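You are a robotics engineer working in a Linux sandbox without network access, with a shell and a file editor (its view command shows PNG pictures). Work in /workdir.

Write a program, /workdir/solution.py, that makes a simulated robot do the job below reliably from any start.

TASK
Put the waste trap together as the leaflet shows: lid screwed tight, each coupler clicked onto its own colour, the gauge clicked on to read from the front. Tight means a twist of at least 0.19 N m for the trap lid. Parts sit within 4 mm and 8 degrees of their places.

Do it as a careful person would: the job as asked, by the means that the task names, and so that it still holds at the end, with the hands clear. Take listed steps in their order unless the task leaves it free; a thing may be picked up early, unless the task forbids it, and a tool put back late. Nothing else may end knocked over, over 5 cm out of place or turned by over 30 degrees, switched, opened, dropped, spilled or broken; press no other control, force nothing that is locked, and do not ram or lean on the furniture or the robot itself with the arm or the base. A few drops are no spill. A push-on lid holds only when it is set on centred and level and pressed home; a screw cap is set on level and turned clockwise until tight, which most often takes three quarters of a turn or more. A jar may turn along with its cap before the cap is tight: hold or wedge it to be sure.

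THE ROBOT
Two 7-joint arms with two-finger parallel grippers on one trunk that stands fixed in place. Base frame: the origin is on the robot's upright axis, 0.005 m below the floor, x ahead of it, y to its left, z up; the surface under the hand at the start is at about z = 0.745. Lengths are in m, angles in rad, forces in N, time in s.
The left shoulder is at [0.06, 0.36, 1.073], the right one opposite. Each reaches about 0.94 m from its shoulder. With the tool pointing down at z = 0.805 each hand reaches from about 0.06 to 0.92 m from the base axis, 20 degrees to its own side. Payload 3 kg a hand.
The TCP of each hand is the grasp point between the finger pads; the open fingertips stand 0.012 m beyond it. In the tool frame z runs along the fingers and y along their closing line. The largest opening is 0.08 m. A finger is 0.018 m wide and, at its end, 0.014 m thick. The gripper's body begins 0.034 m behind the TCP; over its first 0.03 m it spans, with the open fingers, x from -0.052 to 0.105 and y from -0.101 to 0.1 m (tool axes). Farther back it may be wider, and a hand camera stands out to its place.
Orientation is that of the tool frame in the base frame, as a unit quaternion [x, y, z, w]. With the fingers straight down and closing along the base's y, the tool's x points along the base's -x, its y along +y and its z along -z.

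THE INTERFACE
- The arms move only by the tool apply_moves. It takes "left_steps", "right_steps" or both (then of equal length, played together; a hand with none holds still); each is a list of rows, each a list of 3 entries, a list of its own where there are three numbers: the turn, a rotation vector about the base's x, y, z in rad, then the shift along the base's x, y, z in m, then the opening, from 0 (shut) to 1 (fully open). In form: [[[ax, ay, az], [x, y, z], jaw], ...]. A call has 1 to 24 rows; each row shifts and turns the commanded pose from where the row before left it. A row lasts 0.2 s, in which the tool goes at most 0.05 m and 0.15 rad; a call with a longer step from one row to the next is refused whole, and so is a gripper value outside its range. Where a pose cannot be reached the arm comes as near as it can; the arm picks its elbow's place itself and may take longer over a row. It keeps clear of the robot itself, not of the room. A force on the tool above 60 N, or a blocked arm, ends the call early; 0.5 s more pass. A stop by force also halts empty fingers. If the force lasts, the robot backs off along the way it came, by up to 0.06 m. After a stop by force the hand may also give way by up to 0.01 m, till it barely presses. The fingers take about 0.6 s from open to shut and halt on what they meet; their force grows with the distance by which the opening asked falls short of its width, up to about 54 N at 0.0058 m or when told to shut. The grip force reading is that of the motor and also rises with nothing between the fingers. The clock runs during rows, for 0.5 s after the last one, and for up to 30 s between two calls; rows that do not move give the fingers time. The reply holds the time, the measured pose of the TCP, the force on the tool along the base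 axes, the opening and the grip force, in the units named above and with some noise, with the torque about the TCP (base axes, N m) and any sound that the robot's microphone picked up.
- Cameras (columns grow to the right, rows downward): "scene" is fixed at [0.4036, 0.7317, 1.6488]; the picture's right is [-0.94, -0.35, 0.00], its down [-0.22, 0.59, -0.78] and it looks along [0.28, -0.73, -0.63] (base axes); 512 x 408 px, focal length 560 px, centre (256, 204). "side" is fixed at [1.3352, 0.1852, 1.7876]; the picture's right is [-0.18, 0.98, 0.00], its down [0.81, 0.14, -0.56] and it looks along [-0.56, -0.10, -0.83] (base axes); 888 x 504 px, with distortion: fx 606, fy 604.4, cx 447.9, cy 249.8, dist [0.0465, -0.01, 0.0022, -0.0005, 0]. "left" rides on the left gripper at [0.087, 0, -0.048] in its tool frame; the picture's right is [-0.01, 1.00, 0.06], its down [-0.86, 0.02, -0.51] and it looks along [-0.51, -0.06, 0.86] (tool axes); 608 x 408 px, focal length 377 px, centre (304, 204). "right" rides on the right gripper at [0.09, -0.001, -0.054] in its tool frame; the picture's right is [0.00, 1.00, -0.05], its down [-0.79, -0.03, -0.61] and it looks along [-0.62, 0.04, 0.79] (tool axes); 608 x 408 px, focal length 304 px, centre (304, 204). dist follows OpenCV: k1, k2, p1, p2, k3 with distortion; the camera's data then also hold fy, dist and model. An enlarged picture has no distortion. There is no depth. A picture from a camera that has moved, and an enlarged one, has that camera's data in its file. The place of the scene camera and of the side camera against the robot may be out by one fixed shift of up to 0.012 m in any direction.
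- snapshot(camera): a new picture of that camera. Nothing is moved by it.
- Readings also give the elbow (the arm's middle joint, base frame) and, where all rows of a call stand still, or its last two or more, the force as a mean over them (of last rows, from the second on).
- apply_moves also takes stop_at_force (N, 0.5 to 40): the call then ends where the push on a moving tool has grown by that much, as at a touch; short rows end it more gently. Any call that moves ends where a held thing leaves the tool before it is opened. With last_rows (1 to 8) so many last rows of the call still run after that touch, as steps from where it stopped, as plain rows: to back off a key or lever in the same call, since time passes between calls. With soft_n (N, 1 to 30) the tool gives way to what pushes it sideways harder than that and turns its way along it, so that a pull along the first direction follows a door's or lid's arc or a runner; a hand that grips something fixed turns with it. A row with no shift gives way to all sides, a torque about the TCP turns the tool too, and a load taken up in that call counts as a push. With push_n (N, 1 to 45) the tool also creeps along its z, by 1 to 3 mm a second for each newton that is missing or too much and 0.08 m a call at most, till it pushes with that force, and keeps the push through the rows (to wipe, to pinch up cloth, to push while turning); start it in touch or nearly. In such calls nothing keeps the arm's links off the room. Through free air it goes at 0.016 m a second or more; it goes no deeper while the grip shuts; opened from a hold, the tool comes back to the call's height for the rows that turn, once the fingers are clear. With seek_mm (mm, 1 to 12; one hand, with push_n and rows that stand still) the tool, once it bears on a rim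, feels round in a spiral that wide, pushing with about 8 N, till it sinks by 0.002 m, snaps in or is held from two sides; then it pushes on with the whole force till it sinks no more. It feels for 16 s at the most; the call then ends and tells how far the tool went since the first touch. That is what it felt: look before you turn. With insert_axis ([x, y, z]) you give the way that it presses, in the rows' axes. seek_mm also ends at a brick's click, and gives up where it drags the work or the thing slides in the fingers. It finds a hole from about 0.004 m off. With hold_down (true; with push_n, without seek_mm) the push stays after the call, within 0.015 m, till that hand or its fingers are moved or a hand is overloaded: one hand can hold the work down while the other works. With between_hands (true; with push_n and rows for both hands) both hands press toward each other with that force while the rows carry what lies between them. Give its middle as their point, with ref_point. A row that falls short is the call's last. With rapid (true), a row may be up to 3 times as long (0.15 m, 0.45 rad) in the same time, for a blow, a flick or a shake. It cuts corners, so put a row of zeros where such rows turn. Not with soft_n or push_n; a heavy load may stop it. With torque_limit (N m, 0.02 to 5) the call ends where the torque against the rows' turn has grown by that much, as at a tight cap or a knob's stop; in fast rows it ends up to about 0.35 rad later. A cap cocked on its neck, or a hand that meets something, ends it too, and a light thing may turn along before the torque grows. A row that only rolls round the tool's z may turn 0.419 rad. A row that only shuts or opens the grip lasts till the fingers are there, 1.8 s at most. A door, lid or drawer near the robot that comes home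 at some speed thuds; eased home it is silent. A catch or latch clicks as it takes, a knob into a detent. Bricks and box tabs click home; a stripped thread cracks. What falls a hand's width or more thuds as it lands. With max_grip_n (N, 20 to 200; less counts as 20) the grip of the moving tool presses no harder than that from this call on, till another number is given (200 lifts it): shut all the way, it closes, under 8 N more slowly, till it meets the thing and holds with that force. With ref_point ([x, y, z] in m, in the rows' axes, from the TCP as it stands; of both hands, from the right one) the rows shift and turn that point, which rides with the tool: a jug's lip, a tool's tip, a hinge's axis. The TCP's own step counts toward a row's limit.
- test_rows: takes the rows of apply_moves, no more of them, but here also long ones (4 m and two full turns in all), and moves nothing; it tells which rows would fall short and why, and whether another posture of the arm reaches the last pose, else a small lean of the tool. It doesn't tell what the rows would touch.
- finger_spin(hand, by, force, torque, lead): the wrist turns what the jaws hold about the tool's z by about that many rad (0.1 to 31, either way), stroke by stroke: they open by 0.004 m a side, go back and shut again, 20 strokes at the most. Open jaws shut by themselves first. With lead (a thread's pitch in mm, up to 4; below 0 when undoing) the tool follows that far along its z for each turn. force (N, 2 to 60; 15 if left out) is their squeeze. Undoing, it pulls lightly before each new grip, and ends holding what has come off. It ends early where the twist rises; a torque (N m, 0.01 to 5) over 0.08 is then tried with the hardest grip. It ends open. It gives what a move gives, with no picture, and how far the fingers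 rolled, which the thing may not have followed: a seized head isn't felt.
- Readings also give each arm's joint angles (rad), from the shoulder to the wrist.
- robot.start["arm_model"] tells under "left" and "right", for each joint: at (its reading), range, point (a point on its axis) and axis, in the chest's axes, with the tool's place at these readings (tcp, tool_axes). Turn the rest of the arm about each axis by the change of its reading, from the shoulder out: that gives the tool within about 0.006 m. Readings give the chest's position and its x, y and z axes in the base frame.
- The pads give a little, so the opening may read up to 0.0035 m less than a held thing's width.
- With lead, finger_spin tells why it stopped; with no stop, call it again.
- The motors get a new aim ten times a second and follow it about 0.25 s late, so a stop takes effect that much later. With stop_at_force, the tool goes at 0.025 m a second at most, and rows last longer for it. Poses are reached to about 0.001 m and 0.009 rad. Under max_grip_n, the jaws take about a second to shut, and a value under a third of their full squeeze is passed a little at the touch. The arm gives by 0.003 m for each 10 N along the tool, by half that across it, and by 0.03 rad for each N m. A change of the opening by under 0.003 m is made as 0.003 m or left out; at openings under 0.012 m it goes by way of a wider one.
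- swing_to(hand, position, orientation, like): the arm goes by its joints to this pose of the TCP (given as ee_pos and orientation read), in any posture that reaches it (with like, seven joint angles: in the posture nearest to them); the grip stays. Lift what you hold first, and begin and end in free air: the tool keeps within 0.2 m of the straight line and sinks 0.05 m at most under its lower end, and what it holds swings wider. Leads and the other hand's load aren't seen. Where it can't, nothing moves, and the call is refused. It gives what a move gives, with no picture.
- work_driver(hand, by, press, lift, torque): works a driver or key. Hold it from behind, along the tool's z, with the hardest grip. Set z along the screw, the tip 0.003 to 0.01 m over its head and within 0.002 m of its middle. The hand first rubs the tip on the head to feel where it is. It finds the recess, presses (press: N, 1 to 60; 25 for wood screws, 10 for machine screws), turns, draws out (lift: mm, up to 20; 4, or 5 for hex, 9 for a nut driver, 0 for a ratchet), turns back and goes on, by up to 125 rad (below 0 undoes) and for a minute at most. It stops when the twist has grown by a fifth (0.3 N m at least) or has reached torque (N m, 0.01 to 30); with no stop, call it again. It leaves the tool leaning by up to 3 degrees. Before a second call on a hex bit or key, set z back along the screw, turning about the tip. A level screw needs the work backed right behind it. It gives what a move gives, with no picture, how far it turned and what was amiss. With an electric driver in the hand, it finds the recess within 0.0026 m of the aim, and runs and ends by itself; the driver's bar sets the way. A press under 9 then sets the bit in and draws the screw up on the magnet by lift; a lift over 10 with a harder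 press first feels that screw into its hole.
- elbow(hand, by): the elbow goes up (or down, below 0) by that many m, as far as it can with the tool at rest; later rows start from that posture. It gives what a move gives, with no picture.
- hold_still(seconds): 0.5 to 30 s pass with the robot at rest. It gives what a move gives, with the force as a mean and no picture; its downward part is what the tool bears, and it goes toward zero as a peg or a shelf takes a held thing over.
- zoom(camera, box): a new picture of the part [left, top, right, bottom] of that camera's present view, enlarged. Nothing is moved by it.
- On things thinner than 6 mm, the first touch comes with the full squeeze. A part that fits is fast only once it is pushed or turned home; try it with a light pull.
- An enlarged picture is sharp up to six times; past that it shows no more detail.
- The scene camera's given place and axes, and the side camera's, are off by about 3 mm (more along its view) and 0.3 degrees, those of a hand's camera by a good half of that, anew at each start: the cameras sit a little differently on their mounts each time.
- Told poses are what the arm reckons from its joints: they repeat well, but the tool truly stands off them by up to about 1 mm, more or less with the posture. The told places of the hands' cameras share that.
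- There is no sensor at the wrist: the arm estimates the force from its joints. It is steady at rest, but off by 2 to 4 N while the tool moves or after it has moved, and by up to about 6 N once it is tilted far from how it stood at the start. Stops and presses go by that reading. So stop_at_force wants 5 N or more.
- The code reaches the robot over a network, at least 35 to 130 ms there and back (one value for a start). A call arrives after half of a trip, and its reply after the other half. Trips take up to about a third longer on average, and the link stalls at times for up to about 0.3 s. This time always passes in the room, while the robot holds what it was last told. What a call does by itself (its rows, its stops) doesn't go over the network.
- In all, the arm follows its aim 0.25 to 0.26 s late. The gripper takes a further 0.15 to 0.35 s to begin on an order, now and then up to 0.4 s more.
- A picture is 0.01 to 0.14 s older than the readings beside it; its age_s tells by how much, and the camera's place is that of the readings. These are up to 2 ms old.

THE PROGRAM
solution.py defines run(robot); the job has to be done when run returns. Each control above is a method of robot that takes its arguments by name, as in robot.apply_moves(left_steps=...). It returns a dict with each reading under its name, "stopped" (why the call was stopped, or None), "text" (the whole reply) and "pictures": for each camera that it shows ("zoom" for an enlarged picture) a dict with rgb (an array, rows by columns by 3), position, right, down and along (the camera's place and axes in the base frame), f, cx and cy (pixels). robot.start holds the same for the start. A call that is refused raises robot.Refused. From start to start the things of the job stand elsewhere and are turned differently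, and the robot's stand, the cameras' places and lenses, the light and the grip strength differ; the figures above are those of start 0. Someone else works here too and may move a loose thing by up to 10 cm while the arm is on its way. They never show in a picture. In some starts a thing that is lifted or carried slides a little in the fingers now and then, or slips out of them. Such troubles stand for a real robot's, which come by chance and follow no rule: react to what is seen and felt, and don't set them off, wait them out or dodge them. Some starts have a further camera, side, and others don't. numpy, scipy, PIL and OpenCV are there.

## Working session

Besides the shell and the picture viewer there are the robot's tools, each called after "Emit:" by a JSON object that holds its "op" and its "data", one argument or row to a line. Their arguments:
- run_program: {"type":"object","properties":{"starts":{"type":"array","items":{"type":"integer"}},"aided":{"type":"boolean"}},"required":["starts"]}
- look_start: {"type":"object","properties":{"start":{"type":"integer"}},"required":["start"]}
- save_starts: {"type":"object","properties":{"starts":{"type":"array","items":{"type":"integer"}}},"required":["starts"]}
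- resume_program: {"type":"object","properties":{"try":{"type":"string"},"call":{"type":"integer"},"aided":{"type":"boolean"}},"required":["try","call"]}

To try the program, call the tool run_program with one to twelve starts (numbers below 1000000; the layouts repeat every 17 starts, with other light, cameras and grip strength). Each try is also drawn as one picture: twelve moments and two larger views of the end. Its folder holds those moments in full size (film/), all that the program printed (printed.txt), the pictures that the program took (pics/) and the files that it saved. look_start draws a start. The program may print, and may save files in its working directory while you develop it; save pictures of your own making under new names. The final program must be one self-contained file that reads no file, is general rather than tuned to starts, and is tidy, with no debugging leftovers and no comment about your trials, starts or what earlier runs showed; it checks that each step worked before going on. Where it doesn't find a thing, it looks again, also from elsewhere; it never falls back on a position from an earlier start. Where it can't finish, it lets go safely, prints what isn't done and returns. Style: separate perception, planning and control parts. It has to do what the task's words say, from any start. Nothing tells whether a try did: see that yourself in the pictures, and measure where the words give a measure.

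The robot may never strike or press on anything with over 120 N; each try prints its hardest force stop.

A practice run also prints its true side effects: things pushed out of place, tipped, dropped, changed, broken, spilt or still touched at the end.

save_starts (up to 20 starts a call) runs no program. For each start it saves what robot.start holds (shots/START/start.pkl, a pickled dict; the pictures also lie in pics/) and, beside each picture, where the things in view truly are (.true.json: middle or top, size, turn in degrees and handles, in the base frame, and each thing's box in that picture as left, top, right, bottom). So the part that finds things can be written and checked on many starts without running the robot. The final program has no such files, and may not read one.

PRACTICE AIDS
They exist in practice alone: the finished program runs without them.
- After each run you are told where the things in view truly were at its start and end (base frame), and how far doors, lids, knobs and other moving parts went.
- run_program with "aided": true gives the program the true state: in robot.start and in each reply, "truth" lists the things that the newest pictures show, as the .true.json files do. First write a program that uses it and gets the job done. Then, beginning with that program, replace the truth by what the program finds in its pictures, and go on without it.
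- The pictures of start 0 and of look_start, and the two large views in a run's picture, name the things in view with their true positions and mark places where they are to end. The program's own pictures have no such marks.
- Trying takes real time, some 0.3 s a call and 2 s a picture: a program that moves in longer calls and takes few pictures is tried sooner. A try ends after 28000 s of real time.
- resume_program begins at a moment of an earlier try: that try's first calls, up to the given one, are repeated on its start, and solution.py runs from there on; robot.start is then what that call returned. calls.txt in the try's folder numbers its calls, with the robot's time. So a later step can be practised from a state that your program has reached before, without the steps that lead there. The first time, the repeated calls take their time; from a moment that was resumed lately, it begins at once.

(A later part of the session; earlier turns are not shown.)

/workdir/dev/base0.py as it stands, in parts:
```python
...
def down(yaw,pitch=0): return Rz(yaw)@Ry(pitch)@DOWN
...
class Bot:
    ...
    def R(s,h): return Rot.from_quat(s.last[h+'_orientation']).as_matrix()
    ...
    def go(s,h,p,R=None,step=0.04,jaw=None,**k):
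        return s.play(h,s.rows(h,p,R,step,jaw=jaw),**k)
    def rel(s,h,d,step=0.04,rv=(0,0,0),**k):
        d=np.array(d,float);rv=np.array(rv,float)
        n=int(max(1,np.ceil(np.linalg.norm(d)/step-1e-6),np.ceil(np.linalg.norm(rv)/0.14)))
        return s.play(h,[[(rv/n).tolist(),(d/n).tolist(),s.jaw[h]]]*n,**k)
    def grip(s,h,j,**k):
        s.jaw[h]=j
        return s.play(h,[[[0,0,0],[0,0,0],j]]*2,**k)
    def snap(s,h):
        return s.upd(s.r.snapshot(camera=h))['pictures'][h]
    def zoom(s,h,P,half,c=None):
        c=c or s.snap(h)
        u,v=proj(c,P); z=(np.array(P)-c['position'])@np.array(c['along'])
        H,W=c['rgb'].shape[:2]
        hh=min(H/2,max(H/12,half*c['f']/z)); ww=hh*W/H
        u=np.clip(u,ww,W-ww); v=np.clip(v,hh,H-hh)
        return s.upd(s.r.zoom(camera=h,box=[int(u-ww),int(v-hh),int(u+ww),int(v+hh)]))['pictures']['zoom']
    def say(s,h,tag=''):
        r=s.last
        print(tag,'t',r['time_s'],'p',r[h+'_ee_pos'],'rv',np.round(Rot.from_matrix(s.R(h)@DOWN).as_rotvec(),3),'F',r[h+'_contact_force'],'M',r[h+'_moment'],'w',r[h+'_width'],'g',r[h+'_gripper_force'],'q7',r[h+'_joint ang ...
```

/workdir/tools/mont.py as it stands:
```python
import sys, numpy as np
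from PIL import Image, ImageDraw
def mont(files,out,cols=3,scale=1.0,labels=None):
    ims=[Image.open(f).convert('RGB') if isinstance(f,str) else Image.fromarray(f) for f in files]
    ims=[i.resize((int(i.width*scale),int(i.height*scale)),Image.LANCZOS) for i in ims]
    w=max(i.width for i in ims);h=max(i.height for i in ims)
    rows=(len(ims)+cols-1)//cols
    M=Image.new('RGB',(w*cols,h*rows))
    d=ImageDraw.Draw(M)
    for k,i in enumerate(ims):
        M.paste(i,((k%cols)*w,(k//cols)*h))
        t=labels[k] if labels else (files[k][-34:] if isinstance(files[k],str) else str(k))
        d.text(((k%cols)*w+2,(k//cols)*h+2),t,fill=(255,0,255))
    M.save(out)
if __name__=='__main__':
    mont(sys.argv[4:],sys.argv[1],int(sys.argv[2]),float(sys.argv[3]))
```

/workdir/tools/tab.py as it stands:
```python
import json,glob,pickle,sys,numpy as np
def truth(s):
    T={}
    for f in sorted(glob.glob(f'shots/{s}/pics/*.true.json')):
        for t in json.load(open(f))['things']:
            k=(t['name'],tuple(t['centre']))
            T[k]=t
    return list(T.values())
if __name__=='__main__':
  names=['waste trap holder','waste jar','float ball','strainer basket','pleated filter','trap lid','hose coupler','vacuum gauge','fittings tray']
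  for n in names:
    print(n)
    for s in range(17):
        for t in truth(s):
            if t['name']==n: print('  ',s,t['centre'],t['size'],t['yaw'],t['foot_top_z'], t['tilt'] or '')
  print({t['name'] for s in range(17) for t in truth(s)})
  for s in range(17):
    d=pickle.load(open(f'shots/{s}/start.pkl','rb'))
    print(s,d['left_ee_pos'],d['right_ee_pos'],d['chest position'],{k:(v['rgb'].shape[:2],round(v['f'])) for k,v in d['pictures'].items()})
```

```bash
cd /workdir; tail -n +2 runs/003_start0/printed.txt | head -36 | cut -c1-420; ls runs/003_start0/pics | grep png | tr '\n' ' '; head -c 1200 runs/003_start0/calls.txt; f=(runs/003_start0/pics/*zoom.png); python3 tools/mont.py tmp/a.png 2 1 ${f[@]:0:8};  python3 tools/mont.py tmp/b.png 2 1 ${f[@]:8:8}
```

```text
waste trap holder t 2.7 p [0.8218, -0.2742, 0.9201] rv [-0.01   0.15   0.112] F [-0.6, 0.4, -0.1] M [-0.04, 0.08, 0.28] w 0.0799 g 0.0 q7 0.023 stop None ["right joints allow a turn about the tool's z of: [2.094, -3.84]"]
time_s: 2.7
left_ee_pos: [0.4397, 0.5384, 1.0914]
left_orientation: [0.0, 1.0, 0.0, -0.001]
left_contact_force: [0.4, -1.2, 0.9]
left_moment: [0.15, 0.01, 0.01]
left_width: 0.0799
left_gripper_force: 0.0
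left_joint angles: [-0.436, -0.405, -0.002, 2.438, 0.0, 1.11, -0.438]
left_elbow: [0.0159, 0.3399, 1.3961]
right_ee_pos: [0.8218, -0.2742, 0.9201]
right_orientation: [-0.056, 0.996, -0.005, -0.075]
right_contact_force: [-0.6, 0.4, -0.1]
right_moment: [-0.04, 0.08, 0.28]
right_width: 0.0799
right_gripper_force: 0.0
right_joint angles: [0.079, 1.082, 0.08, 0.73, -0.07, 1.482, 0.023]
right_elbow: [0.376, -0.328, 1.1489]
right joints allow a turn about the tool's z of: [2.094, -3.84]
chest position: [0.0, -0.0, 1.073]
chest axes: [[1.0, 0.0001, -0.0001], [-0.0001, 1.0, 0.0], [0.0001, 0.0, 1.0]] dict_keys(['stopped', 'text', 'time_s', 'left_ee_pos', 'left_orientation', 'left_contact_force', 'left_moment', 'left_width', 'left_gripper_force', 'left_joint angles', 'left_elbow', 'right_ee_pos', 'right_orientation', 'right_contact_force', 'right_moment', 'right_width', 'right_gripper_force', 'right_joint angles', 'right_elbow', "right j
waste trap holder t 6.3 p [0.7175, -0.2852, 0.8299] rv [ 0.035 -0.694  0.112] F [0.2, 0.0, -0.4] M [0.27, -0.04, -0.14] w 0.0799 g 0.0 q7 0.124 stop None ["right joints allow a turn about the tool's z of: [3.316, -4.887]"]
trap lid t 10.4 p [0.7962, -0.4714, 0.9202] rv [ 0.02   0.154 -0.158] F [-0.1, 0.8, 0.3] M [-0.03, 0.19, 0.06] w 0.0799 g 0.0 q7 0.009 stop None ["right joints allow a turn about the tool's z of: [2.269, -3.84]"]
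trap lid t 15.1 p [0.6908, -0.4564, 0.8311] rv [-0.059 -0.701 -0.141] F [1.2, 2.2, -0.3] M [0.02, 0.3, -0.17] w 0.0799 g 0.2 q7 0.037 stop None ["right joints allow a turn about the tool's z of: [3.142, -4.712]"]
vacuum gauge t 19.6 p [0.7547, -0.5718, 0.9201] rv [ 0.024  0.149 -0.297] F [0.1, -0.4, 0.9] M [0.02, 0.11, -0.05] w 0.0799 g 0.0 q7 -0.002 stop None ["right joints allow a turn about the tool's z of: [2.269, -3.84]"]
vacuum gauge t 23.5 p [0.6541, -0.5431, 0.8297] rv [-0.098 -0.69  -0.289] F [1.0, 1.2, 1.4] M [0.03, 0.21, 0.0] w 0.0799 g 0.0 q7 -0.024 stop None ["right joints allow a turn about the tool's z of: [2.967, -4.538]"]
hose coupler t 26.8 p [0.6852, -0.4316, 0.92] rv [ 0.006  0.158 -0.114] F [-0.9, -0.9, 0.5] M [0.23, 0.06, -0.13] w 0.0799 g 0.0 q7 0.037 stop None ["right joints allow a turn about the tool's z of: [2.618, -4.189]"]
hose coupler t 33.9 p [0.5821, -0.4199, 0.8305] rv [-0.039 -0.69  -0.11 ] F [0.7, 0.9, 1.0] M [0.25, 0.02, -0.05] w 0.0799 g 0.1 q7 -1.682 stop None ["right joints allow a turn about the tool's z of: [4.712, -2.618]"]
pleated filter t 41.9 p [0.7943, 0.1154, 0.9306] rv [ 0.024  0.137 -0.322] F [0.7, -0.9, 0.9] M [0.1, 0.07, 0.01] w 0.0799 g 0.0 q7 0.037 stop None ['left hand out of reach, approached as far as the arm can: row 16 (row 16: the arm is stretched; short by 0.037 m and 0.017 rad)', "left joints allow a turn about the tool's z of: [3.665, -2.094]"]
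pleated filter t 46.1 p [0.718, 0.125, 0.8312] rv [-0.117 -0.693 -0.326] F [1.0, -0.5, 0.9] M [-0.07, -0.08, 0.26] w 0.0799 g 0.0 q7 0.368 stop None ["left joints allow a turn about the tool's z of: [5.236, -3.665]"]
float ball t 50.7 p [0.7674, 0.0253, 0.9201] rv [ 0.026  0.103 -0.44 ] F [0.0, -0.3, 0.0] M [-0.33, 0.01, -0.17] w 0.0799 g 0.0 q7 0.049 stop None ['left hand out of reach, approached as far as the arm can: row 3 (row 3: the arm is stretched; short by 0.01 m and 0.017 rad)', "left joints allow a turn about the tool's z of: [3.665, -2.094]"]
float ball t 54.2 p [0.694, 0.029, 0.8299] rv [-0.171 -0.687 -0.468] F [-0.3, -0.6, 3.0] M [-0.14, 0.02, 0.06] w 0.0799 g 0.1 q7 0.501 stop None ["left joints allow a turn about the tool's z of: [5.411, -3.84]"]
strainer basket t 58.3 p [0.7679, 0.0011, 0.9198] rv [ 0.016  0.05  -0.464] F [1.0, -0.1, 1.4] M [-0.15, 0.08, -0.08] w 0.0799 g 0.1 q7 0.065 stop None ['left hand out of reach, approached as far as the arm can: row 3 (row 3: the arm is stretched; short by 0.036 m and 0.017 rad)', "left joints allow a turn about the tool's z of: [3.665, -2.094]"]
strainer basket t 61.4 p [0.8109, -0.0054, 0.8297] rv [-0.161 -0.685 -0.43 ] F [-0.2, -1.6, 1.8] M [0.01, -0.04, 0.27] w 0.0799 g 0.0 q7 0.368 stop None ["left joints allow a turn about the tool's z of: [4.363, -2.793]"]
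waste jar t 64.6 p [0.8128, -0.0058, 0.9009] rv [-0.036 -0.147 -0.452] F [0.3, -0.2, 1.6] M [-0.14, -0.07, 0.0] w 0.0799 g 0.1 q7 0.049 stop None ['left hand out of reach, approached as far as the arm can: row 1 (row 1: the arm is stretched; short by 0.035 m and 0.087 rad)', "left joints allow a turn about the tool's z of: [3.665, -2.094]"]
waste jar t 67.9 p [0.8355, 0.0924, 0.8301] rv [-0.117 -0.693 -0.316] F [0.4, -1.5, 2.7] M [-0.2, 0.17, 0.36] w 0.0799 g 0.0 q7 0.243 stop None ["left joints allow a turn about the tool's z of: [4.538, -2.793]"]
000_left.png 000_right.png 000_scene.png 000_side.png 002_right.png 003_zoom.png 007_right.png 008_zoom.png 011_right.png 012_zoom.png 016_right.png 017_zoom.png 021_right.png 022_zoom.png 025_right.png 026_zoom.png 030_right.png 031_zoom.png 035_right.png 036_zoom.png 041_left.png 042_zoom.png 045_left.png 046_zoom.png 050_left.png 051_zoom.png 055_left.png 056_zoom.png 059_left.png 060_zoom.png 064_left.png 065_zoom.png 068_left.png 069_zoom.png 073_left.png 074_zoom.png 1 2.7 s apply_moves
2 2.9 s snapshot
3 3.1 s zoom
4 4.7 s apply_moves
5 6.3 s apply_moves
6 6.5 s snapshot
7 6.8 s zoom
8 8.6 s apply_moves
9 10.4 s apply_moves
10 10.6 s snapshot
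11 10.8 s zoom
12 12.9 s apply_moves
13 15.1 s apply_moves
14 15.2 s snapshot
15 15.4 s zoom
16 17.4 s apply_moves
17 19.6 s apply_moves
18 19.8 s snapshot
19 20.0 s zoom
20 21.3 s apply_moves
21 23.5 s apply_moves
22 23.6 s snapshot
23 23.8 s zoom
24 25.5 s apply_moves
25 26.8 s apply_moves
26 27.0 s snapshot
27 27.1 s zoom
28 29.1 s apply_moves
29 33.9 s apply_moves
30 34.2 s snapshot
31 34.3 s zoom
32 36.0 s apply_moves
33 37.6 s apply_moves
34 41.9 s apply_moves
35 42.0 s snapshot
36 42.2 s zoom
37 44.7 s apply_moves
38 46.1 s apply_moves
39 46.3 s snapshot
40 46.5 s zoom
41 48.1 s apply_moves
42 50.7 s apply_moves
43 50.8 s snapshot
44 51.0 s zoom
45 52.6 s apply_moves
46 54.2 s apply_moves
47 54.3 s snapshot
48 54.5 s zoom
49 56.5 s apply_moves
50 58.3 s apply_moves
51 58.5 s snapshot
52 58.7 s zoom
53 59.8 s apply_moves
54 61.4 s apply_moves
55 61.6 s snapshot
56 61.7 s zoom
57 63.7 s apply_moves
58 64.6 s apply_moves
59 64.7 s snapshot
60 64.9 s zoom
61 66.3 s apply_moves
62 67.9 s apply_moves
63 
```

View /workdir/tmp/a.png

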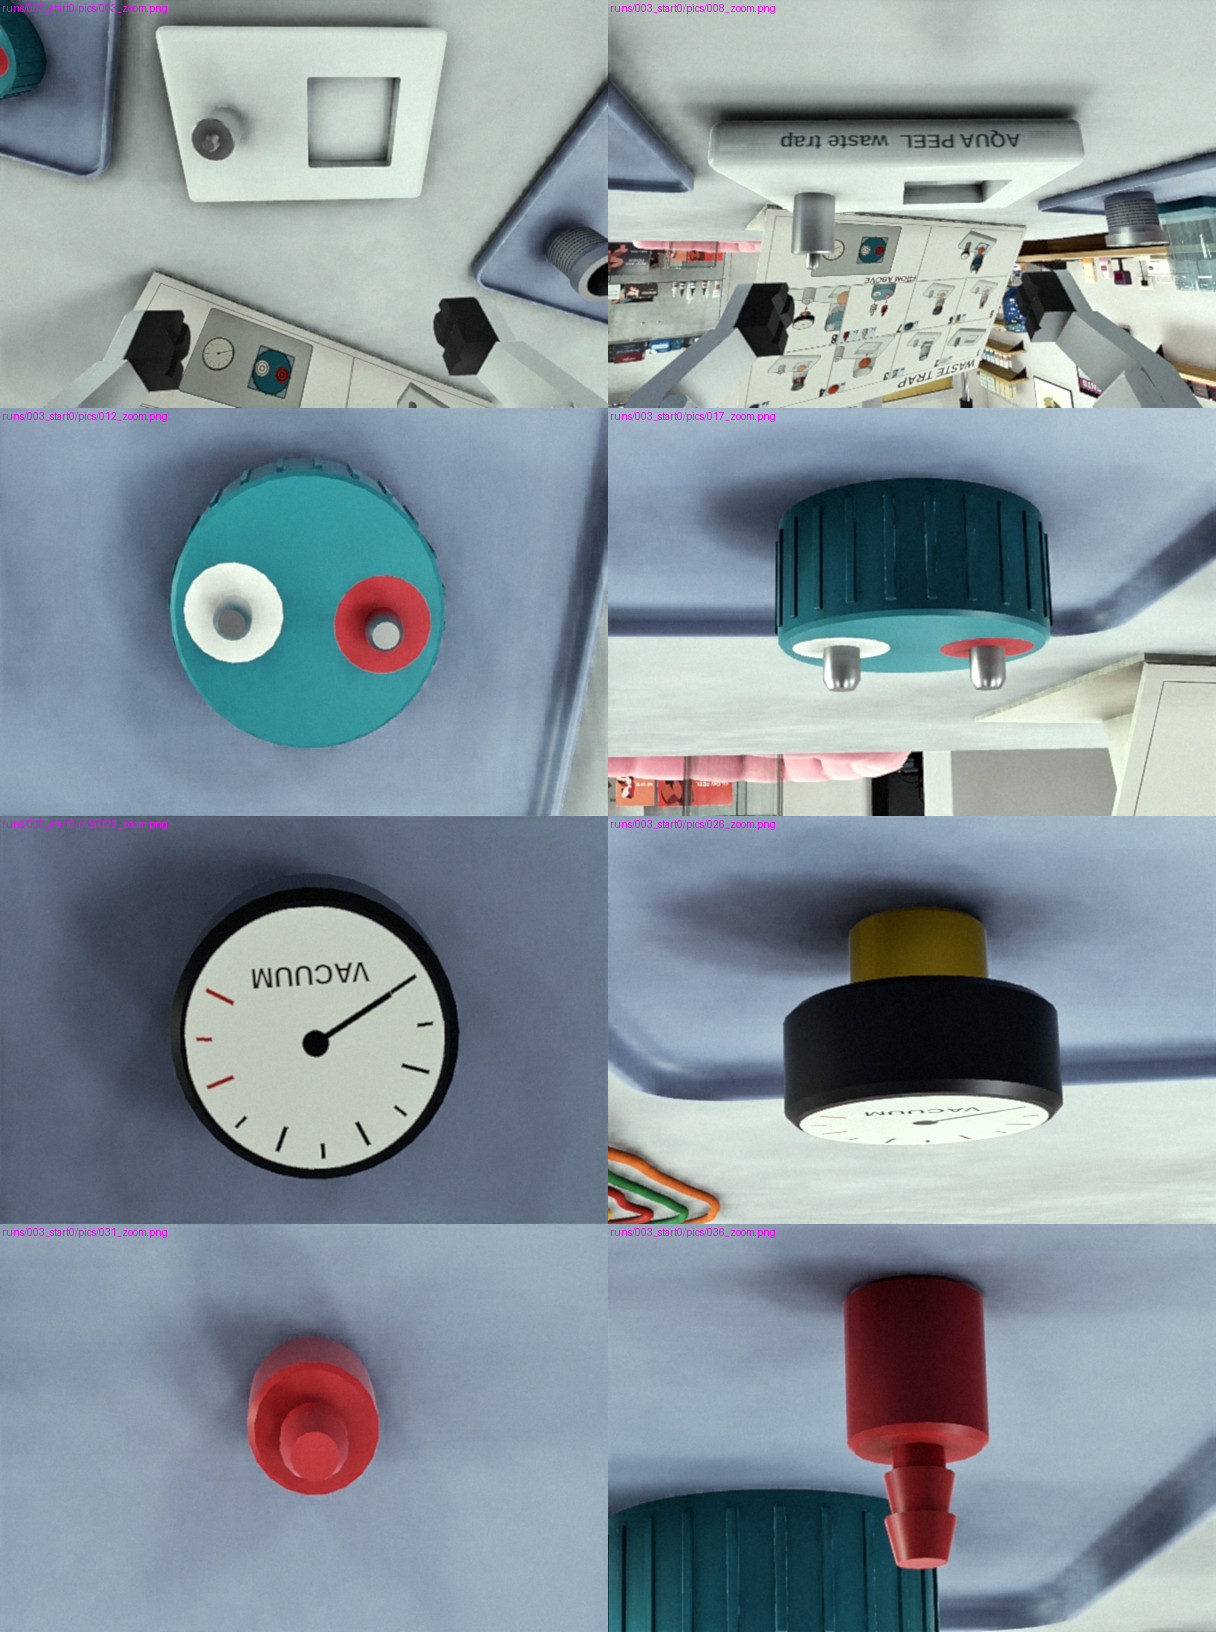

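View /workdir/tmp/b.png

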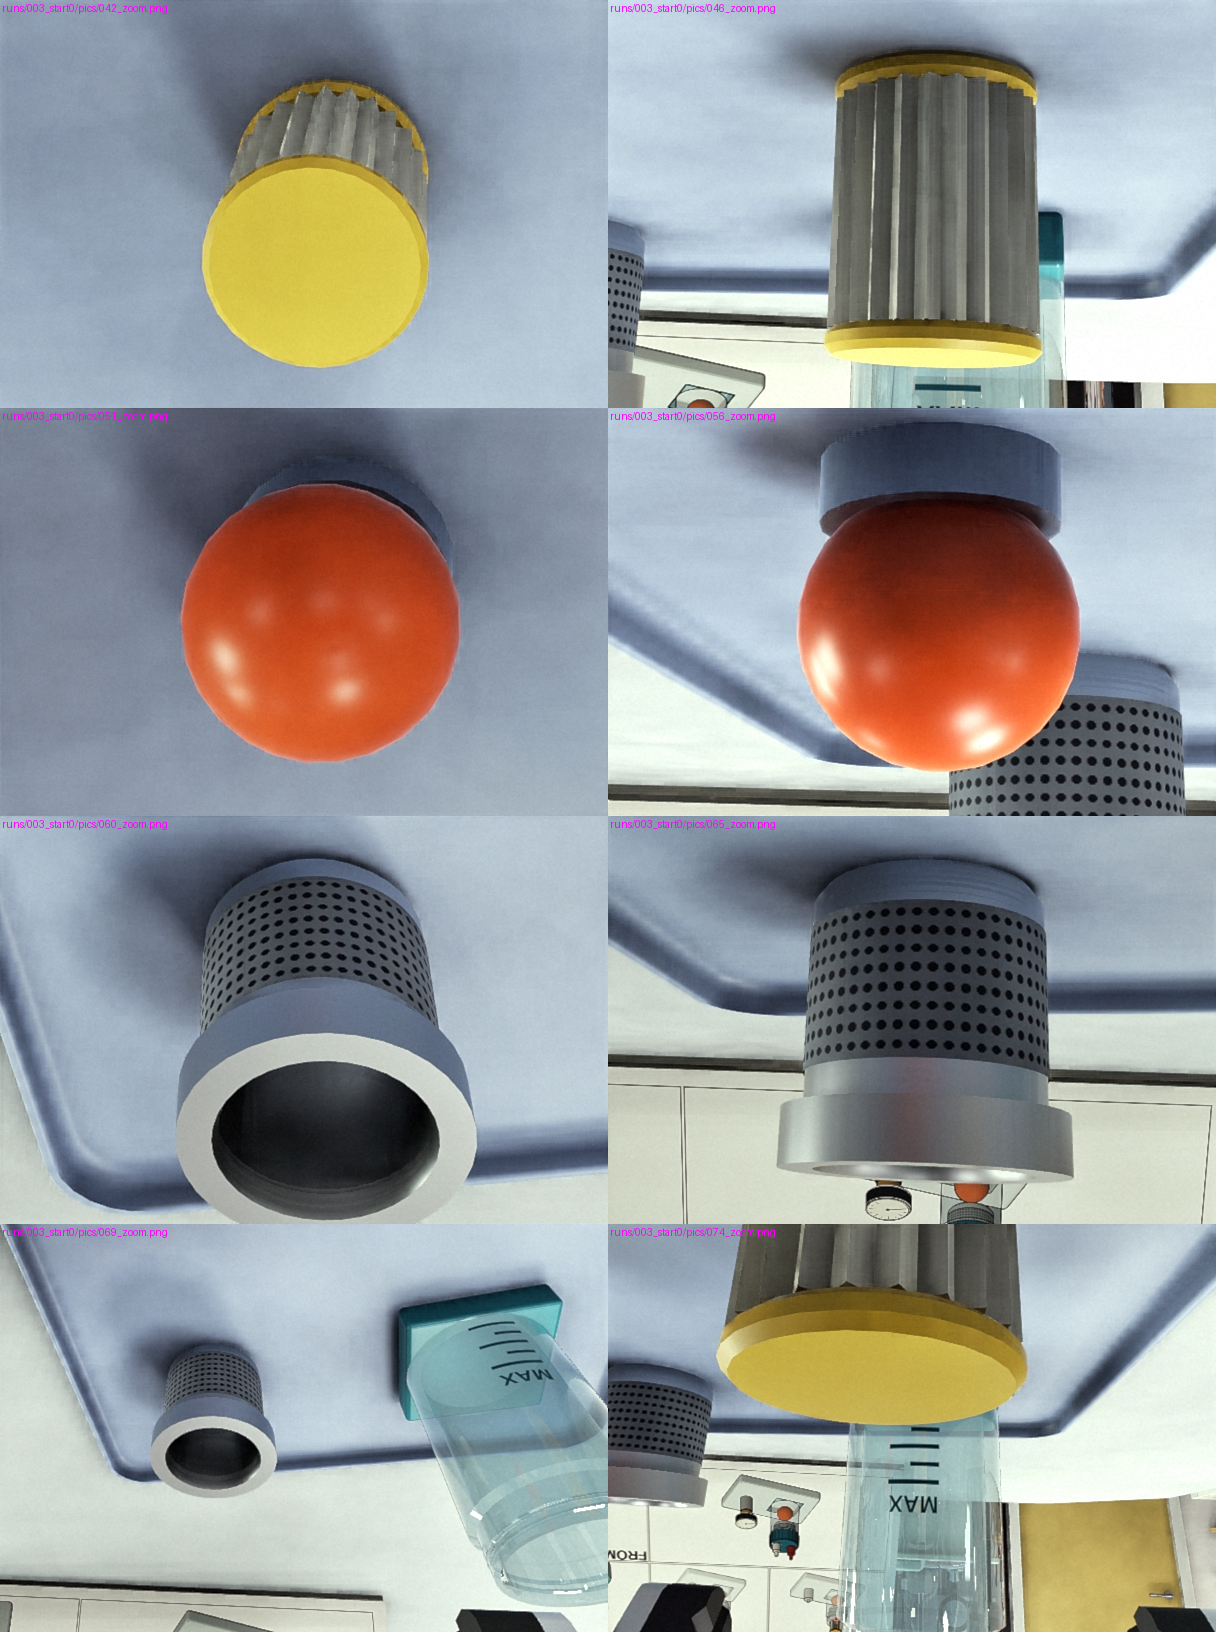

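```bash
cd /workdir; cat > tools/cam.py <<'EOF'
import json,numpy as np,cv2
def load(p):
    c=json.load(open(p[:-4]+'.json')); c['rgb']=cv2.imread(p)[:,:,::-1].copy(); return c
def ray(c,u,v):
    d=np.array(c['along'])+(u-c['cx'])/c['f']*np.array(c['right'])+(v-c['cy'])/c['f']*np.array(c['down'])
    return np.array(c['position']),d/np.linalg.norm(d)
def onz(c,u,v,z):
    o,d=ray(c,u,v); return o+d*(z-o[2])/d[2]
def tri(rs):
    A=sum(np.eye(3)-np.outer(d,d) for o,d in rs); b=sum((np.eye(3)-np.outer(d,d))@o for o,d in rs)
    return np.linalg.solve(A,b)
EOF
cat > tmp/m.py <<'EOF'
import sys; sys.path.insert(0,'tools')
from cam import *
from tab import truth
np.set_printoptions(precision=4,suppress=True)
a=load('runs/003_start0/pics/003_zoom.png'); b=load('runs/003_start0/pics/008_zoom.png')
print(tri([ray(a,308,77),ray(b,904-608,182)]),tri([ray(a,401,77),ray(b,1011-608,180)]),tri([ray(a,212,143),ray(b,813-608,269)]),tri([ray(a,212,139),ray(b,813-608,252)]))
y=np.radians(-84);R=np.array([[np.cos(y),np.sin(y)],[-np.sin(y),np.cos(y)]])
for p in [(308,77),(401,77),(390,165),(308,166),(157,27),(446,29),(420,198),(190,201)]: print(R@(onz(a,*p,0.768)[:2]-[0.792,-0.277]))
print('post',R@(onz(a,212,143,0.813)[:2]-[0.792,-0.277]))
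def need(P,h):
    sh=np.array([0.06,0.36*h]); d=np.linalg.norm(P[:2]-sh)
    for th in np.arange(0,1.3,0.05):
        if np.hypot(d-0.088*np.cos(th)-0.207*np.sin(th),1.073-P[2]-0.207*np.cos(th)+0.088*np.sin(th))<0.712: return '%.2f'%th
    return ' -- '
for s in range(17):
    out=[]
    for t in sorted(truth(s),key=lambda t:t['name']):
        P=np.array(t['centre']);P[2]=t['foot_top_z'][1]-0.008
        if t['name']=='waste trap holder':
            y=np.radians(t['yaw']);e=np.array([np.cos(y),np.sin(y),0])
            out.append('pock %s/%s post %s/%s'%(need(P-0.033*e+[0,0,.04],1),need(P-0.033*e+[0,0,.04],-1),need(P+0.047*e,1),need(P+0.047*e,-1)))
        elif 'plug' not in t['name'] and 'tray' not in t['name']: out.append(t['name'].split()[1][:4]+' %s/%s'%(need(P,1),need(P,-1)))
    print(s,' '.join(out))
EOF
python3 tmp/m.py; pip list 2>/dev/null | head -40
```

```text
[ 0.7633 -0.2777  0.7704] [ 0.7582 -0.2222  0.7706] [ 0.7954 -0.3261  0.8116] [ 0.7961 -0.3273  0.8023]
[-0.0029 -0.0284]
[-0.0595 -0.0279]
[-0.0584  0.028 ]
[-0.0018  0.0275]
[ 0.0797 -0.0545]
[-0.0827 -0.053 ]
[-0.0832  0.0538]
[0.0821 0.0515]
post [ 0.0481 -0.002 ]
0 ball 0.00/0.00 coup  -- /0.00 coup  -- /0.00 filt 0.00/0.45 bask  -- /0.60 lid  -- /0.00 gaug  -- /0.00 jar 0.65/ --  pock  -- /0.00 post  -- /0.00
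1 ball 0.00/0.00 coup  -- /0.00 coup  -- /0.00 filt 0.00/0.45 bask  -- /0.65 lid  -- /0.00 gaug  -- /0.00 jar 0.55/ --  pock  -- /0.00 post  -- /0.00
2 ball 0.00/ --  coup 0.00/0.00 coup 0.05/0.00 filt 0.00/ --  bask 0.00/ --  lid 0.50/0.40 gaug  -- /0.15 jar 0.00/ --  pock 0.00/ --  post 0.00/ -- 
3 ball 0.00/0.00 coup  -- /0.00 coup  -- /0.00 filt 0.00/0.40 bask 0.35/0.50 lid  -- /0.00 gaug  -- /0.00 jar 0.20/ --  pock 0.45/0.00 post  -- /0.00
4 ball 0.00/ --  coup 0.00/0.00 coup 0.20/0.00 filt 0.00/ --  bask 0.00/ --  lid 0.70/0.10 gaug  -- /0.00 jar 0.00/ --  pock 0.00/0.50 post 0.00/0.80
5 ball 0.00/0.40 coup 0.25/0.00 coup 0.55/0.00 filt 0.00/ --  bask 0.00/ --  lid  -- /0.00 gaug  -- /0.00 jar 0.00/ --  pock 0.00/0.45 post 0.15/0.25
6 ball 0.00/ --  coup 0.00/0.00 coup 0.05/0.00 filt 0.00/ --  bask 0.00/ --  lid 0.40/0.15 gaug  -- /0.00 jar 0.00/ --  pock 0.00/0.60 post 0.00/0.30
7 ball 0.00/ --  coup 0.00/0.00 coup 0.15/0.00 filt 0.00/ --  bask 0.00/ --  lid 0.70/0.25 gaug  -- /0.00 jar 0.00/ --  pock 0.00/ --  post 0.05/0.60
8 ball 0.00/ --  coup 0.00/0.00 coup 0.15/0.00 filt 0.00/ --  bask 0.00/ --  lid 0.50/0.15 gaug  -- /0.00 jar 0.00/ --  pock 0.00/ --  post 0.00/0.55
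9 ball 0.00/ --  coup 0.00/0.00 coup 0.00/0.00 filt 0.00/ --  bask 0.00/ --  lid 0.15/0.40 gaug 0.60/0.15 jar 0.00/ --  pock 0.00/ --  post 0.00/ -- 
10 ball 0.00/ --  coup 0.00/0.00 coup 0.00/0.00 filt 0.00/ --  bask 0.00/ --  lid 0.05/0.55 gaug 0.35/0.25 jar 0.00/ --  pock 0.00/ --  post 0.00/ -- 
11 ball 0.00/0.25 coup  -- /0.00 coup  -- /0.00 filt 0.00/ --  bask 0.00/ --  lid  -- /0.00 gaug  -- /0.00 jar 0.00/ --  pock 0.15/0.30 post 0.25/0.00
12 ball 0.00/0.25 coup  -- /0.00 coup  -- /0.00 filt 0.00/ --  bask 0.70/ --  lid  -- /0.00 gaug  -- /0.00 jar 0.50/ --  pock 0.65/0.05 post  -- /0.05
13 ball 0.00/0.50 coup 0.35/0.00 coup 0.70/0.00 filt 0.00/ --  bask 0.00/ --  lid  -- /0.00 gaug  -- /0.00 jar 0.00/ --  pock 0.15/0.30 post 0.50/0.20
14 ball 0.00/0.05 coup  -- /0.00 coup  -- /0.00 filt 0.00/0.50 bask 0.65/ --  lid  -- /0.00 gaug  -- /0.00 jar 0.45/ --  pock  -- /0.00 post  -- /0.00
15 ball 0.00/ --  coup 0.00/0.00 coup 0.00/0.00 filt 0.00/ --  bask 0.00/ --  lid 0.10/0.45 gaug 0.40/0.15 jar 0.00/ --  pock 0.00/ --  post 0.00/ -- 
16 ball 0.00/ --  coup 0.15/0.00 coup 0.40/0.00 filt 0.00/ --  bask 0.00/ --  lid  -- /0.55 gaug  -- /0.30 jar 0.00/ --  pock 0.00/ --  post 0.15/ -- 
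```

```bash
cd /workdir; cat > dev/aid.py <<'EOF'
SH={'left':np.array([0.06,0.36]),'right':np.array([0.06,-0.36])}
def az(h,P): return np.arctan2(*(np.array(P)[:2]-SH[h])[::-1])
def tr(b,names=None,cam='side'):
    r=b.r.snapshot(camera=cam); T={}
    for t in r['truth']:
        n=t['name']
        T[n+'2' if n in T else n]=t
        if names and n in names: print('   T',n,t['centre'],t['yaw'],t['tilt'],t['foot_top_z'],{k:v for k,v in t.items() if k not in('name','centre','yaw','tilt','foot_top_z','size','box')})
    return T
def pick(b,h,t,below,yaw,tilt,w,zs=0.93,n=200):
    P=np.array(t['centre']); P[2]=t['foot_top_z'][1]-below
    b.go(h,np.r_[b.p(h)[:2],zs])
    b.go(h,np.r_[P[:2],zs],down(yaw,-tilt),jaw=min(1,(w+0.02)/0.08))
    b.go(h,P+[0,0,0.03],down(yaw,-tilt))
    b.go(h,P,down(yaw,-tilt),step=0.01)
    b.grip(h,0,max_grip_n=n); b.say(h,'grip')
    b.rel(h,[0,0,0.02],step=0.01)
    return P[2]-t['foot_top_z'][0]
def place(b,h,Q,off,yaw,tilt,zs,above,depth,f=8):
    b.go(h,np.r_[b.p(h)[:2],zs])
    b.go(h,np.r_[Q[:2],zs],down(yaw,-tilt))
    b.go(h,Q+[0,0,off+above],down(yaw,-tilt),step=0.02)
    b.go(h,Q+[0,0,off+above],down(yaw,-tilt)); b.say(h,'above %s'%np.round(Q+[0,0,off+above],4))
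    b.snap(h)
    b.rel(h,[0,0,-above-depth],step=0.002,stop_at_force=f); b.say(h,'down')
def release(b,h,w):
    b.grip(h,min(1,(w+0.012)/0.08)); b.rel(h,[0,0,0.04],step=0.02); b.snap(h)
EOF
cat dev/base0.py dev/aid.py - > solution.py <<'EOF'
def run(robot):
    b=Bot(robot); h='left'
    T=tr(b)
    b.go('right',[0.45,-0.35,1.05],down(0))
    H=T['waste trap holder']; s=H['size'][0]/0.167; y=np.radians(H['yaw']); e=np.array([np.cos(y),np.sin(y),0])
    O=np.r_[H['centre'][:2],H['foot_top_z'][0]]
    K=O-0.0305*s*e
    J=T['waste jar']
    off=pick(b,h,J,0.022,np.radians(J['yaw']+90),0,0.056)
    place(b,h,K+[0,0,0.025*s],off,y+np.pi/2,0,0.93,0.005,0.022)
    tr(b,['waste jar','waste trap holder'])
    release(b,h,0.056); T=tr(b,['waste jar','waste trap holder'])
    J=T['waste jar']; K=np.r_[J['centre'][:2],J['foot_top_z'][1]]
    t=T['float ball']
    off=pick(b,h,t,0.0155*s-0.004,az(h,t['centre']),0,0.031,n=20)
    place(b,h,K,off,az(h,K),0,0.93,0.005,0.03,f=5)
    release(b,h,0.028); tr(b,['waste jar','float ball'])
    t=T['strainer basket']
    off=pick(b,h,t,-0.003,az(h,t['centre']),0,0.05,n=30)
    place(b,h,K,off,az(h,K),0,0.93,0.005,0.045)
    release(b,h,0.05); T=tr(b,['waste jar','float ball','strainer basket'])
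    K[2]=T['strainer basket']['foot_top_z'][1]
    t=T['pleated filter']
    off=pick(b,h,t,-0.003,az(h,t['centre']),0,0.033,n=20)
    place(b,h,K,off,az(h,K),0,0.93,0.005,0.045,f=5)
    release(b,h,0.033); T=tr(b,['pleated filter','float ball','strainer basket'])
    t=T['trap lid']
    off=pick(b,h,t,0.017,az(h,t['centre']),0.12,0.059)
    place(b,h,K,off,az(h,K)+0.8,0.12,0.93,0.005,0.03)
    tr(b,['trap lid','waste jar','waste trap holder']); b.snap(h)
EOF
```

```text
(no output)
```

Emit:
{"op": "run_program", "data": {
  "starts": [15],
  "aided": true
}}

```text
start 15: the program ran to its end; ended at 104 s after 82 calls; force stops 2, the hardest at 64 N; side effects: trap lid is still touched; picture: runs/004_start15/film.png
truly, at the start (base frame, m): waste trap holder middle [0.748, 0.267, 0.772], turned -43.0 degrees; waste jar middle [0.704, 0.597, 0.791], turned -75.0 degrees; float ball middle [0.599, 0.47, 0.761], turned -78.0 degrees; strainer basket middle [0.725, 0.496, 0.766], turned -78.0 degrees; pleated filter middle [0.578, 0.571, 0.764], turned -78.0 degrees; trap lid middle [0.811, 0.057, 0.759], turned -78.0 degrees; hose coupler middle [0.688, 0.041, 0.757], turned -78.0 degrees; hose coupler middle [0.699, -0.014, 0.757], turned -78.0 degrees; vacuum gauge middle [0.816, -0.042, 0.757], turned -78.0 degrees; jar tray middle [0.652, 0.534, 0.743], turned -78.0 degrees; fittings tray middle [0.762, -0.001, 0.743], turned -78.0 degrees
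truly, at the end (base frame, m): waste trap holder middle [0.748, 0.258, 0.772], turned -38.0 degrees; waste jar middle [0.725, 0.275, 0.799], turned -38.0 degrees; float ball middle [0.732, 0.275, 0.778], turned -81.0 degrees; strainer basket middle [0.733, 0.543, 0.764], turned -26.0 degrees; pleated filter middle [0.724, 0.279, 0.815], turned -99.0 degrees; trap lid middle [0.738, 0.292, 0.86], turned -16.0 degrees; hose coupler middle [0.688, 0.041, 0.757], turned -78.0 degrees; hose coupler middle [0.699, -0.014, 0.757], turned -78.0 degrees; vacuum gauge middle [0.816, -0.042, 0.757], turned -78.0 degrees; jar tray middle [0.652, 0.534, 0.743], turned -78.0 degrees; waste trap leaflet middle [1.031, 0.358, 0.87], turned -87.0 degrees; fittings tray middle [0.762, -0.001, 0.743], turned -78.0 degrees
0 26 [0.757, 0.799] {}
   T strainer basket [0.733, 0.543, 0.764] -26.0 84 [0.727, 0.802] {}
grip t 74.9 p [0.5777, 0.5705, 0.7883] rv [0.    0.002 0.384] F [-1.2, 0.0, -2.2] M [-0.08, -0.27, -0.05] w 0.032 g 17.8 q7 -0.094 stop None ["left joints allow a turn about the tool's z of: [4.363, -2.793]"]
above [0.726 0.288 0.855] t 83.3 p [0.7279, 0.29, 0.8609] rv [ 0.004 -0.008 -0.106] F [-0.1, 3.5, 4.7] M [0.0, -0.29, 0.05] w 0.0 g 50.0 q7 0.024 stop None ["left joints allow a turn about the tool's z of: [4.189, -2.618]"]
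down t 84.6 p [0.7282, 0.2903, 0.8608] rv [ 0.006 -0.01  -0.108] F [-1.0, 0.0, -1.2] M [0.0, -0.31, 0.12] w 0.0 g 50.3 q7 0.026 stop stopped in row 3 (left hand): the force on the tool changed by as much as was asked; the commanded pose now lies on the row's line, as far along as the tool got ["left joints allow a turn about the tool's z of: [4.189, -2.618]", "stopped in row 3 (left hand): the force on the tool changed by as much as was asked; the commanded pose now lies on the row's line, as far along as the tool got"]
   T float ball [0.731, 0.275, 0.778] -81.0 26 [0.754, 0.802] {}
   T strainer basket [0.733, 0.543, 0.764] -26.0 84 [0.727, 0.802] {}
   T pleated filter [0.724, 0.279, 0.815] -98.0 7 [0.79, 0.84] {}
grip t 95.7 p [0.8108, 0.056, 0.7603] rv [-0.024 -0.119 -0.383] F [-1.8, -0.5, -2.3] M [0.03, -0.36, -0.04] w 0.0584 g 65.7 q7 0.042 stop None ["left joints allow a turn about the tool's z of: [3.84, -2.094]"]
above [0.726 0.288 0.826] t 103.0 p [0.7351, 0.2888, 0.8605] rv [ 0.008 -0.139  0.69 ] F [2.7, 7.6, 54.7] M [-0.61, 0.09, -0.28] w 0.059 g 66.6 q7 0.815 stop None ["left joints allow a turn about the tool's z of: [5.061, -1.745]", 'stops so far: 1, the hardest at 64 N']
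down t 104.3 p [0.7369, 0.2903, 0.8581] rv [-0.004 -0.147  0.686] F [-2.6, 1.8, 2.4] M [-0.02, -0.07, -0.09] w 0.0592 g 65.8 q7 0.801 stop stopped in row 4 (left hand): the force on the tool passed its limit at 62 N (the readings are from after the stop); the commanded pose is now the measured one ["left joints allow a turn about the tool's z of: [5.061, -1.745]", 'stops so far: 2, the hardest at 64 N', 'stopped in row 4 (left hand): the force on the tool passed its limit at 62 N (the readings are from after the stop); the commanded pose is now the measured one']
   T waste trap holder [0.748, 0.258, 0.772] -38.0 0 [0.738, 0.806] {}
   T waste jar [0.725, 0.275, 0.799] -38.0 0 [0.749, 0.849] {}
   T trap lid [0.738, 0.292, 0.86] -16.0 27 [0.826, 0.893] {}
```

```bash
cd /workdir; sed -i "s/if not l.startswith(('left_','right_','chest','time_s'))/if not l.startswith(('left_','right_','chest','time_s','left joints','right joints','stopped in','stops so'))/; s/'stop',r\['stopped'\]/'stop',(r['stopped'] or '')[:90]/" dev/base0.py; sed 's/\["left joints.*//' runs/004_start15/printed.txt | cut -c1-250 | head -24; f=(runs/004_start15/pics/*_left.png); python3 tools/mont.py tmp/a.png 3 0.8 ${f[@]:1:9}
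```

```text
grip t 10.2 p [0.7036, 0.5971, 0.8171] rv [ 0.008 -0.002  0.263] F [-1.1, 1.2, -0.3] M [-0.19, -0.22, -0.16] w 0.0556 g 66.3 q7 -0.099 stop None 
above [0.7254 0.2881 0.8453] t 16.9 p [0.7251, 0.2877, 0.8463] rv [-0.004 -0.002  0.823] F [-1.1, -1.6, -2.8] M [0.12, -0.25, -0.02] w 0.0556 g 66.4 q7 0.909 stop None 
down t 20.3 p [0.7253, 0.2876, 0.8254] rv [ 0.002 -0.002  0.827] F [-0.2, -0.1, -1.6] M [-0.2, -0.04, 0.03] w 0.0556 g 66.1 q7 0.918 stop stopped in row 14 (left hand): the force on the tool changed by as much as was asked; the commanded pose now lie
   T waste trap holder [0.748, 0.267, 0.772] -43.0 0 [0.738, 0.806] {}
   T waste jar [0.726, 0.288, 0.799] -43.0 0 [0.749, 0.849] {}
   T waste trap holder [0.748, 0.267, 0.772] -43.0 0 [0.738, 0.806] {}
   T waste jar [0.726, 0.288, 0.799] -43.0 0 [0.749, 0.849] {}
grip t 30.7 p [0.5996, 0.4697, 0.7641] rv [0.006 0.004 0.208] F [-0.9, 0.6, -0.8] M [-0.13, -0.23, 0.05] w 0.03 g 18.5 q7 -0.023 stop None 
above [0.726  0.288  0.8733] t 36.6 p [0.7261, 0.2884, 0.873] rv [ 0.002  0.    -0.102] F [0.9, -0.1, -1.6] M [-0.13, -0.06, 0.02] w 0.03 g 18.3 q7 0.035 stop None 
down t 39.0 p [0.7266, 0.2874, 0.8608] rv [ 0.002  0.    -0.102] F [-0.7, 0.5, -2.5] M [-0.14, -0.11, -0.03] w 0.03 g 18.8 q7 0.037 stop stopped in row 9 (left hand): the force on the tool changed by as much as was asked; the commanded pose now lies 
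   T waste jar [0.726, 0.288, 0.799] -43.0 0 [0.749, 0.849] {}
   T float ball [0.726, 0.287, 0.779] -97.0 0 [0.763, 0.795] {}
grip t 50.7 p [0.7253, 0.4956, 0.7931] rv [0.01  0.006 0.202] F [0.4, -0.3, -1.5] M [0.01, -0.17, -0.04] w 0.0 g 18.6 q7 -0.019 stop None 
above [0.726 0.288 0.907] t 56.3 p [0.7261, 0.2874, 0.9071] rv [ 0.004 -0.002 -0.106] F [-0.1, 0.6, -0.5] M [-0.22, -0.12, 0.09] w 0.0 g 18.8 q7 0.028 stop None 
down t 62.4 p [0.7261, 0.2879, 0.8569] rv [ 0.004 -0.002 -0.106] F [-1.8, 0.5, -0.8] M [-0.25, -0.36, 0.12] w 0.0 g 18.8 q7 0.031 stop None 
   T waste jar [0.725, 0.278, 0.799] -40.0 0 [0.749, 0.849] {}
   T float ball [0.724, 0.278, 0.778] -99.0 26 [0.757, 0.799] {}
   T strainer basket [0.733, 0.543, 0.764] -26.0 84 [0.727, 0.802] {}
grip t 74.9 p [0.5777, 0.5705, 0.7883] rv [0.    0.002 0.384] F [-1.2, 0.0, -2.2] M [-0.08, -0.27, -0.05] w 0.032 g 17.8 q7 -0.094 stop None 
above [0.726 0.288 0.855] t 83.3 p [0.7279, 0.29, 0.8609] rv [ 0.004 -0.008 -0.106] F [-0.1, 3.5, 4.7] M [0.0, -0.29, 0.05] w 0.0 g 50.0 q7 0.024 stop None 
down t 84.6 p [0.7282, 0.2903, 0.8608] rv [ 0.006 -0.01  -0.108] F [-1.0, 0.0, -1.2] M [0.0, -0.31, 0.12] w 0.0 g 50.3 q7 0.026 stop stopped in row 3 (left hand): the force on the tool changed by as much as was asked; the commanded pose now lies on t
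   T float ball [0.731, 0.275, 0.778] -81.0 26 [0.754, 0.802] {}
   T strainer basket [0.733, 0.543, 0.764] -26.0 84 [0.727, 0.802] {}
   T pleated filter [0.724, 0.279, 0.815] -98.0 7 [0.79, 0.84] {}
```

View /workdir/tmp/a.png

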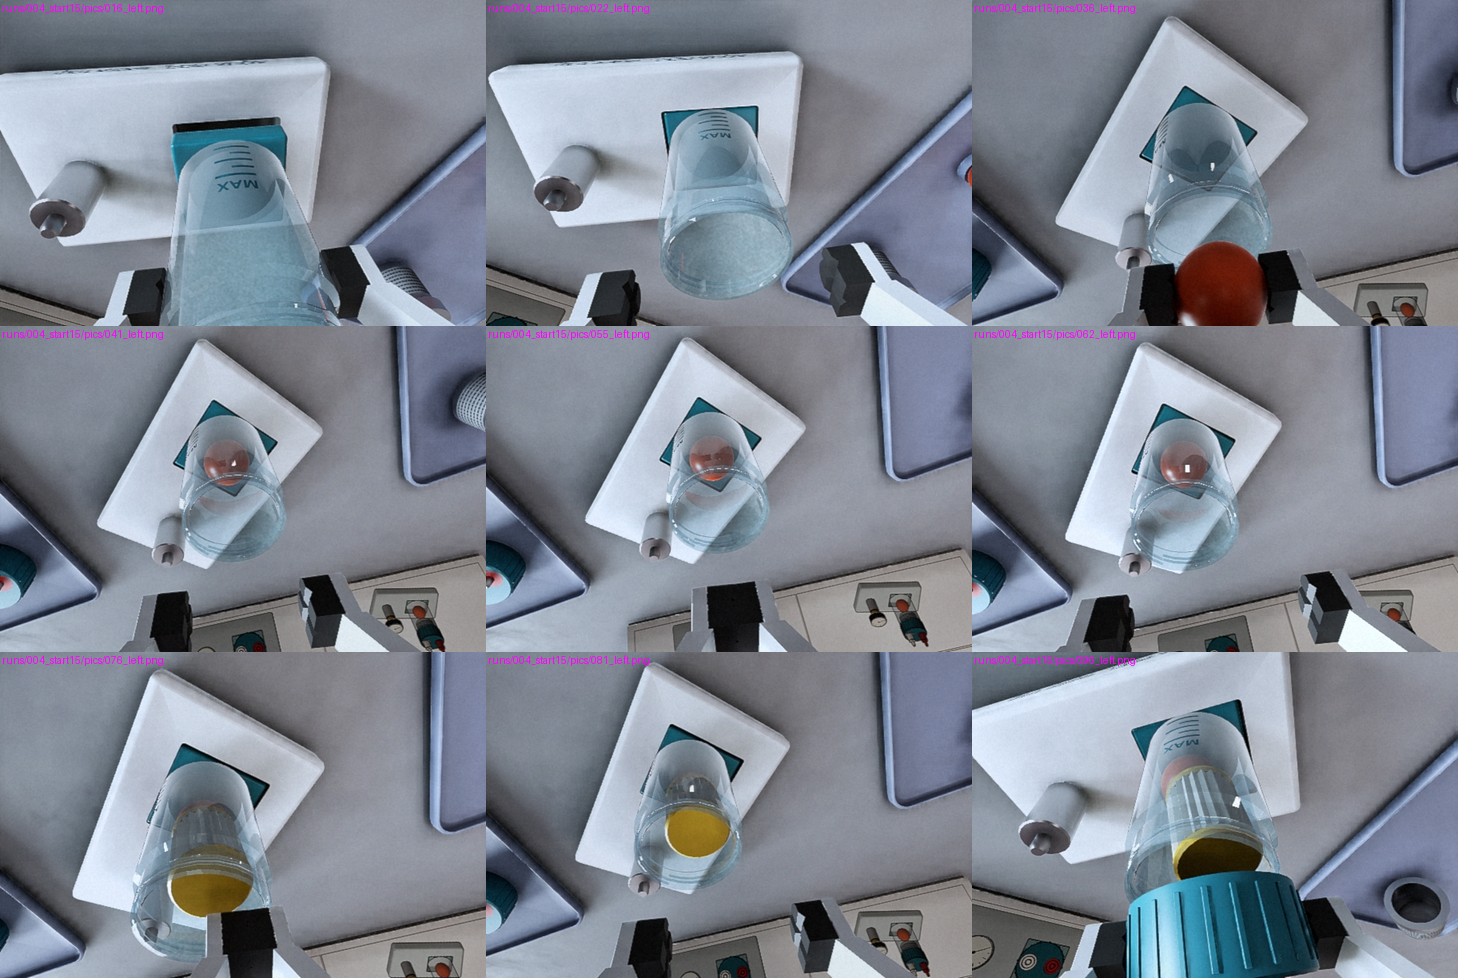

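```bash
cd /workdir; sed -n 28,42p runs/004_start15/calls.txt | tr '\n' ';'
cat dev/base0.py dev/aid.py - > solution.py <<'EOF'
def run(robot):
    b=Bot(robot); h='left'; N=['strainer basket']
    T=tr(b,N); t=T[N[0]]; P=np.array(t['centre']); P[2]=t['foot_top_z'][1]+0.003; yaw=az(h,P)
    b.go(h,np.r_[b.p(h)[:2],0.93]); tr(b,N)
    b.go(h,np.r_[P[:2],0.93],down(yaw),jaw=0.875); tr(b,N)
    b.go(h,P+[0,0,0.08],down(yaw)); tr(b,N)
    b.go(h,P+[0,0,0.03],down(yaw)); tr(b,N); c=b.snap(h)
    b.zoom(h,b.p(h)+b.R(h)[:,1]*0.04,0.02,c); b.zoom(h,b.p(h)-b.R(h)[:,1]*0.04,0.02,c)
    b.zoom('side',b.p(h),0.05); b.zoom('scene',b.p(h),0.05)
EOF
```

```text
28 35.9 s apply_moves;29 36.6 s apply_moves;30 36.7 s snapshot;31 39.0 s apply_moves;32 40.3 s apply_moves;33 41.3 s apply_moves;34 41.3 s snapshot;35 41.4 s snapshot;36 42.1 s apply_moves;37 43.9 s apply_moves;38 45.0 s apply_moves;39 46.4 s apply_moves;40 50.7 s apply_moves;41 51.7 s apply_moves;42 52.8 s apply_moves;
```

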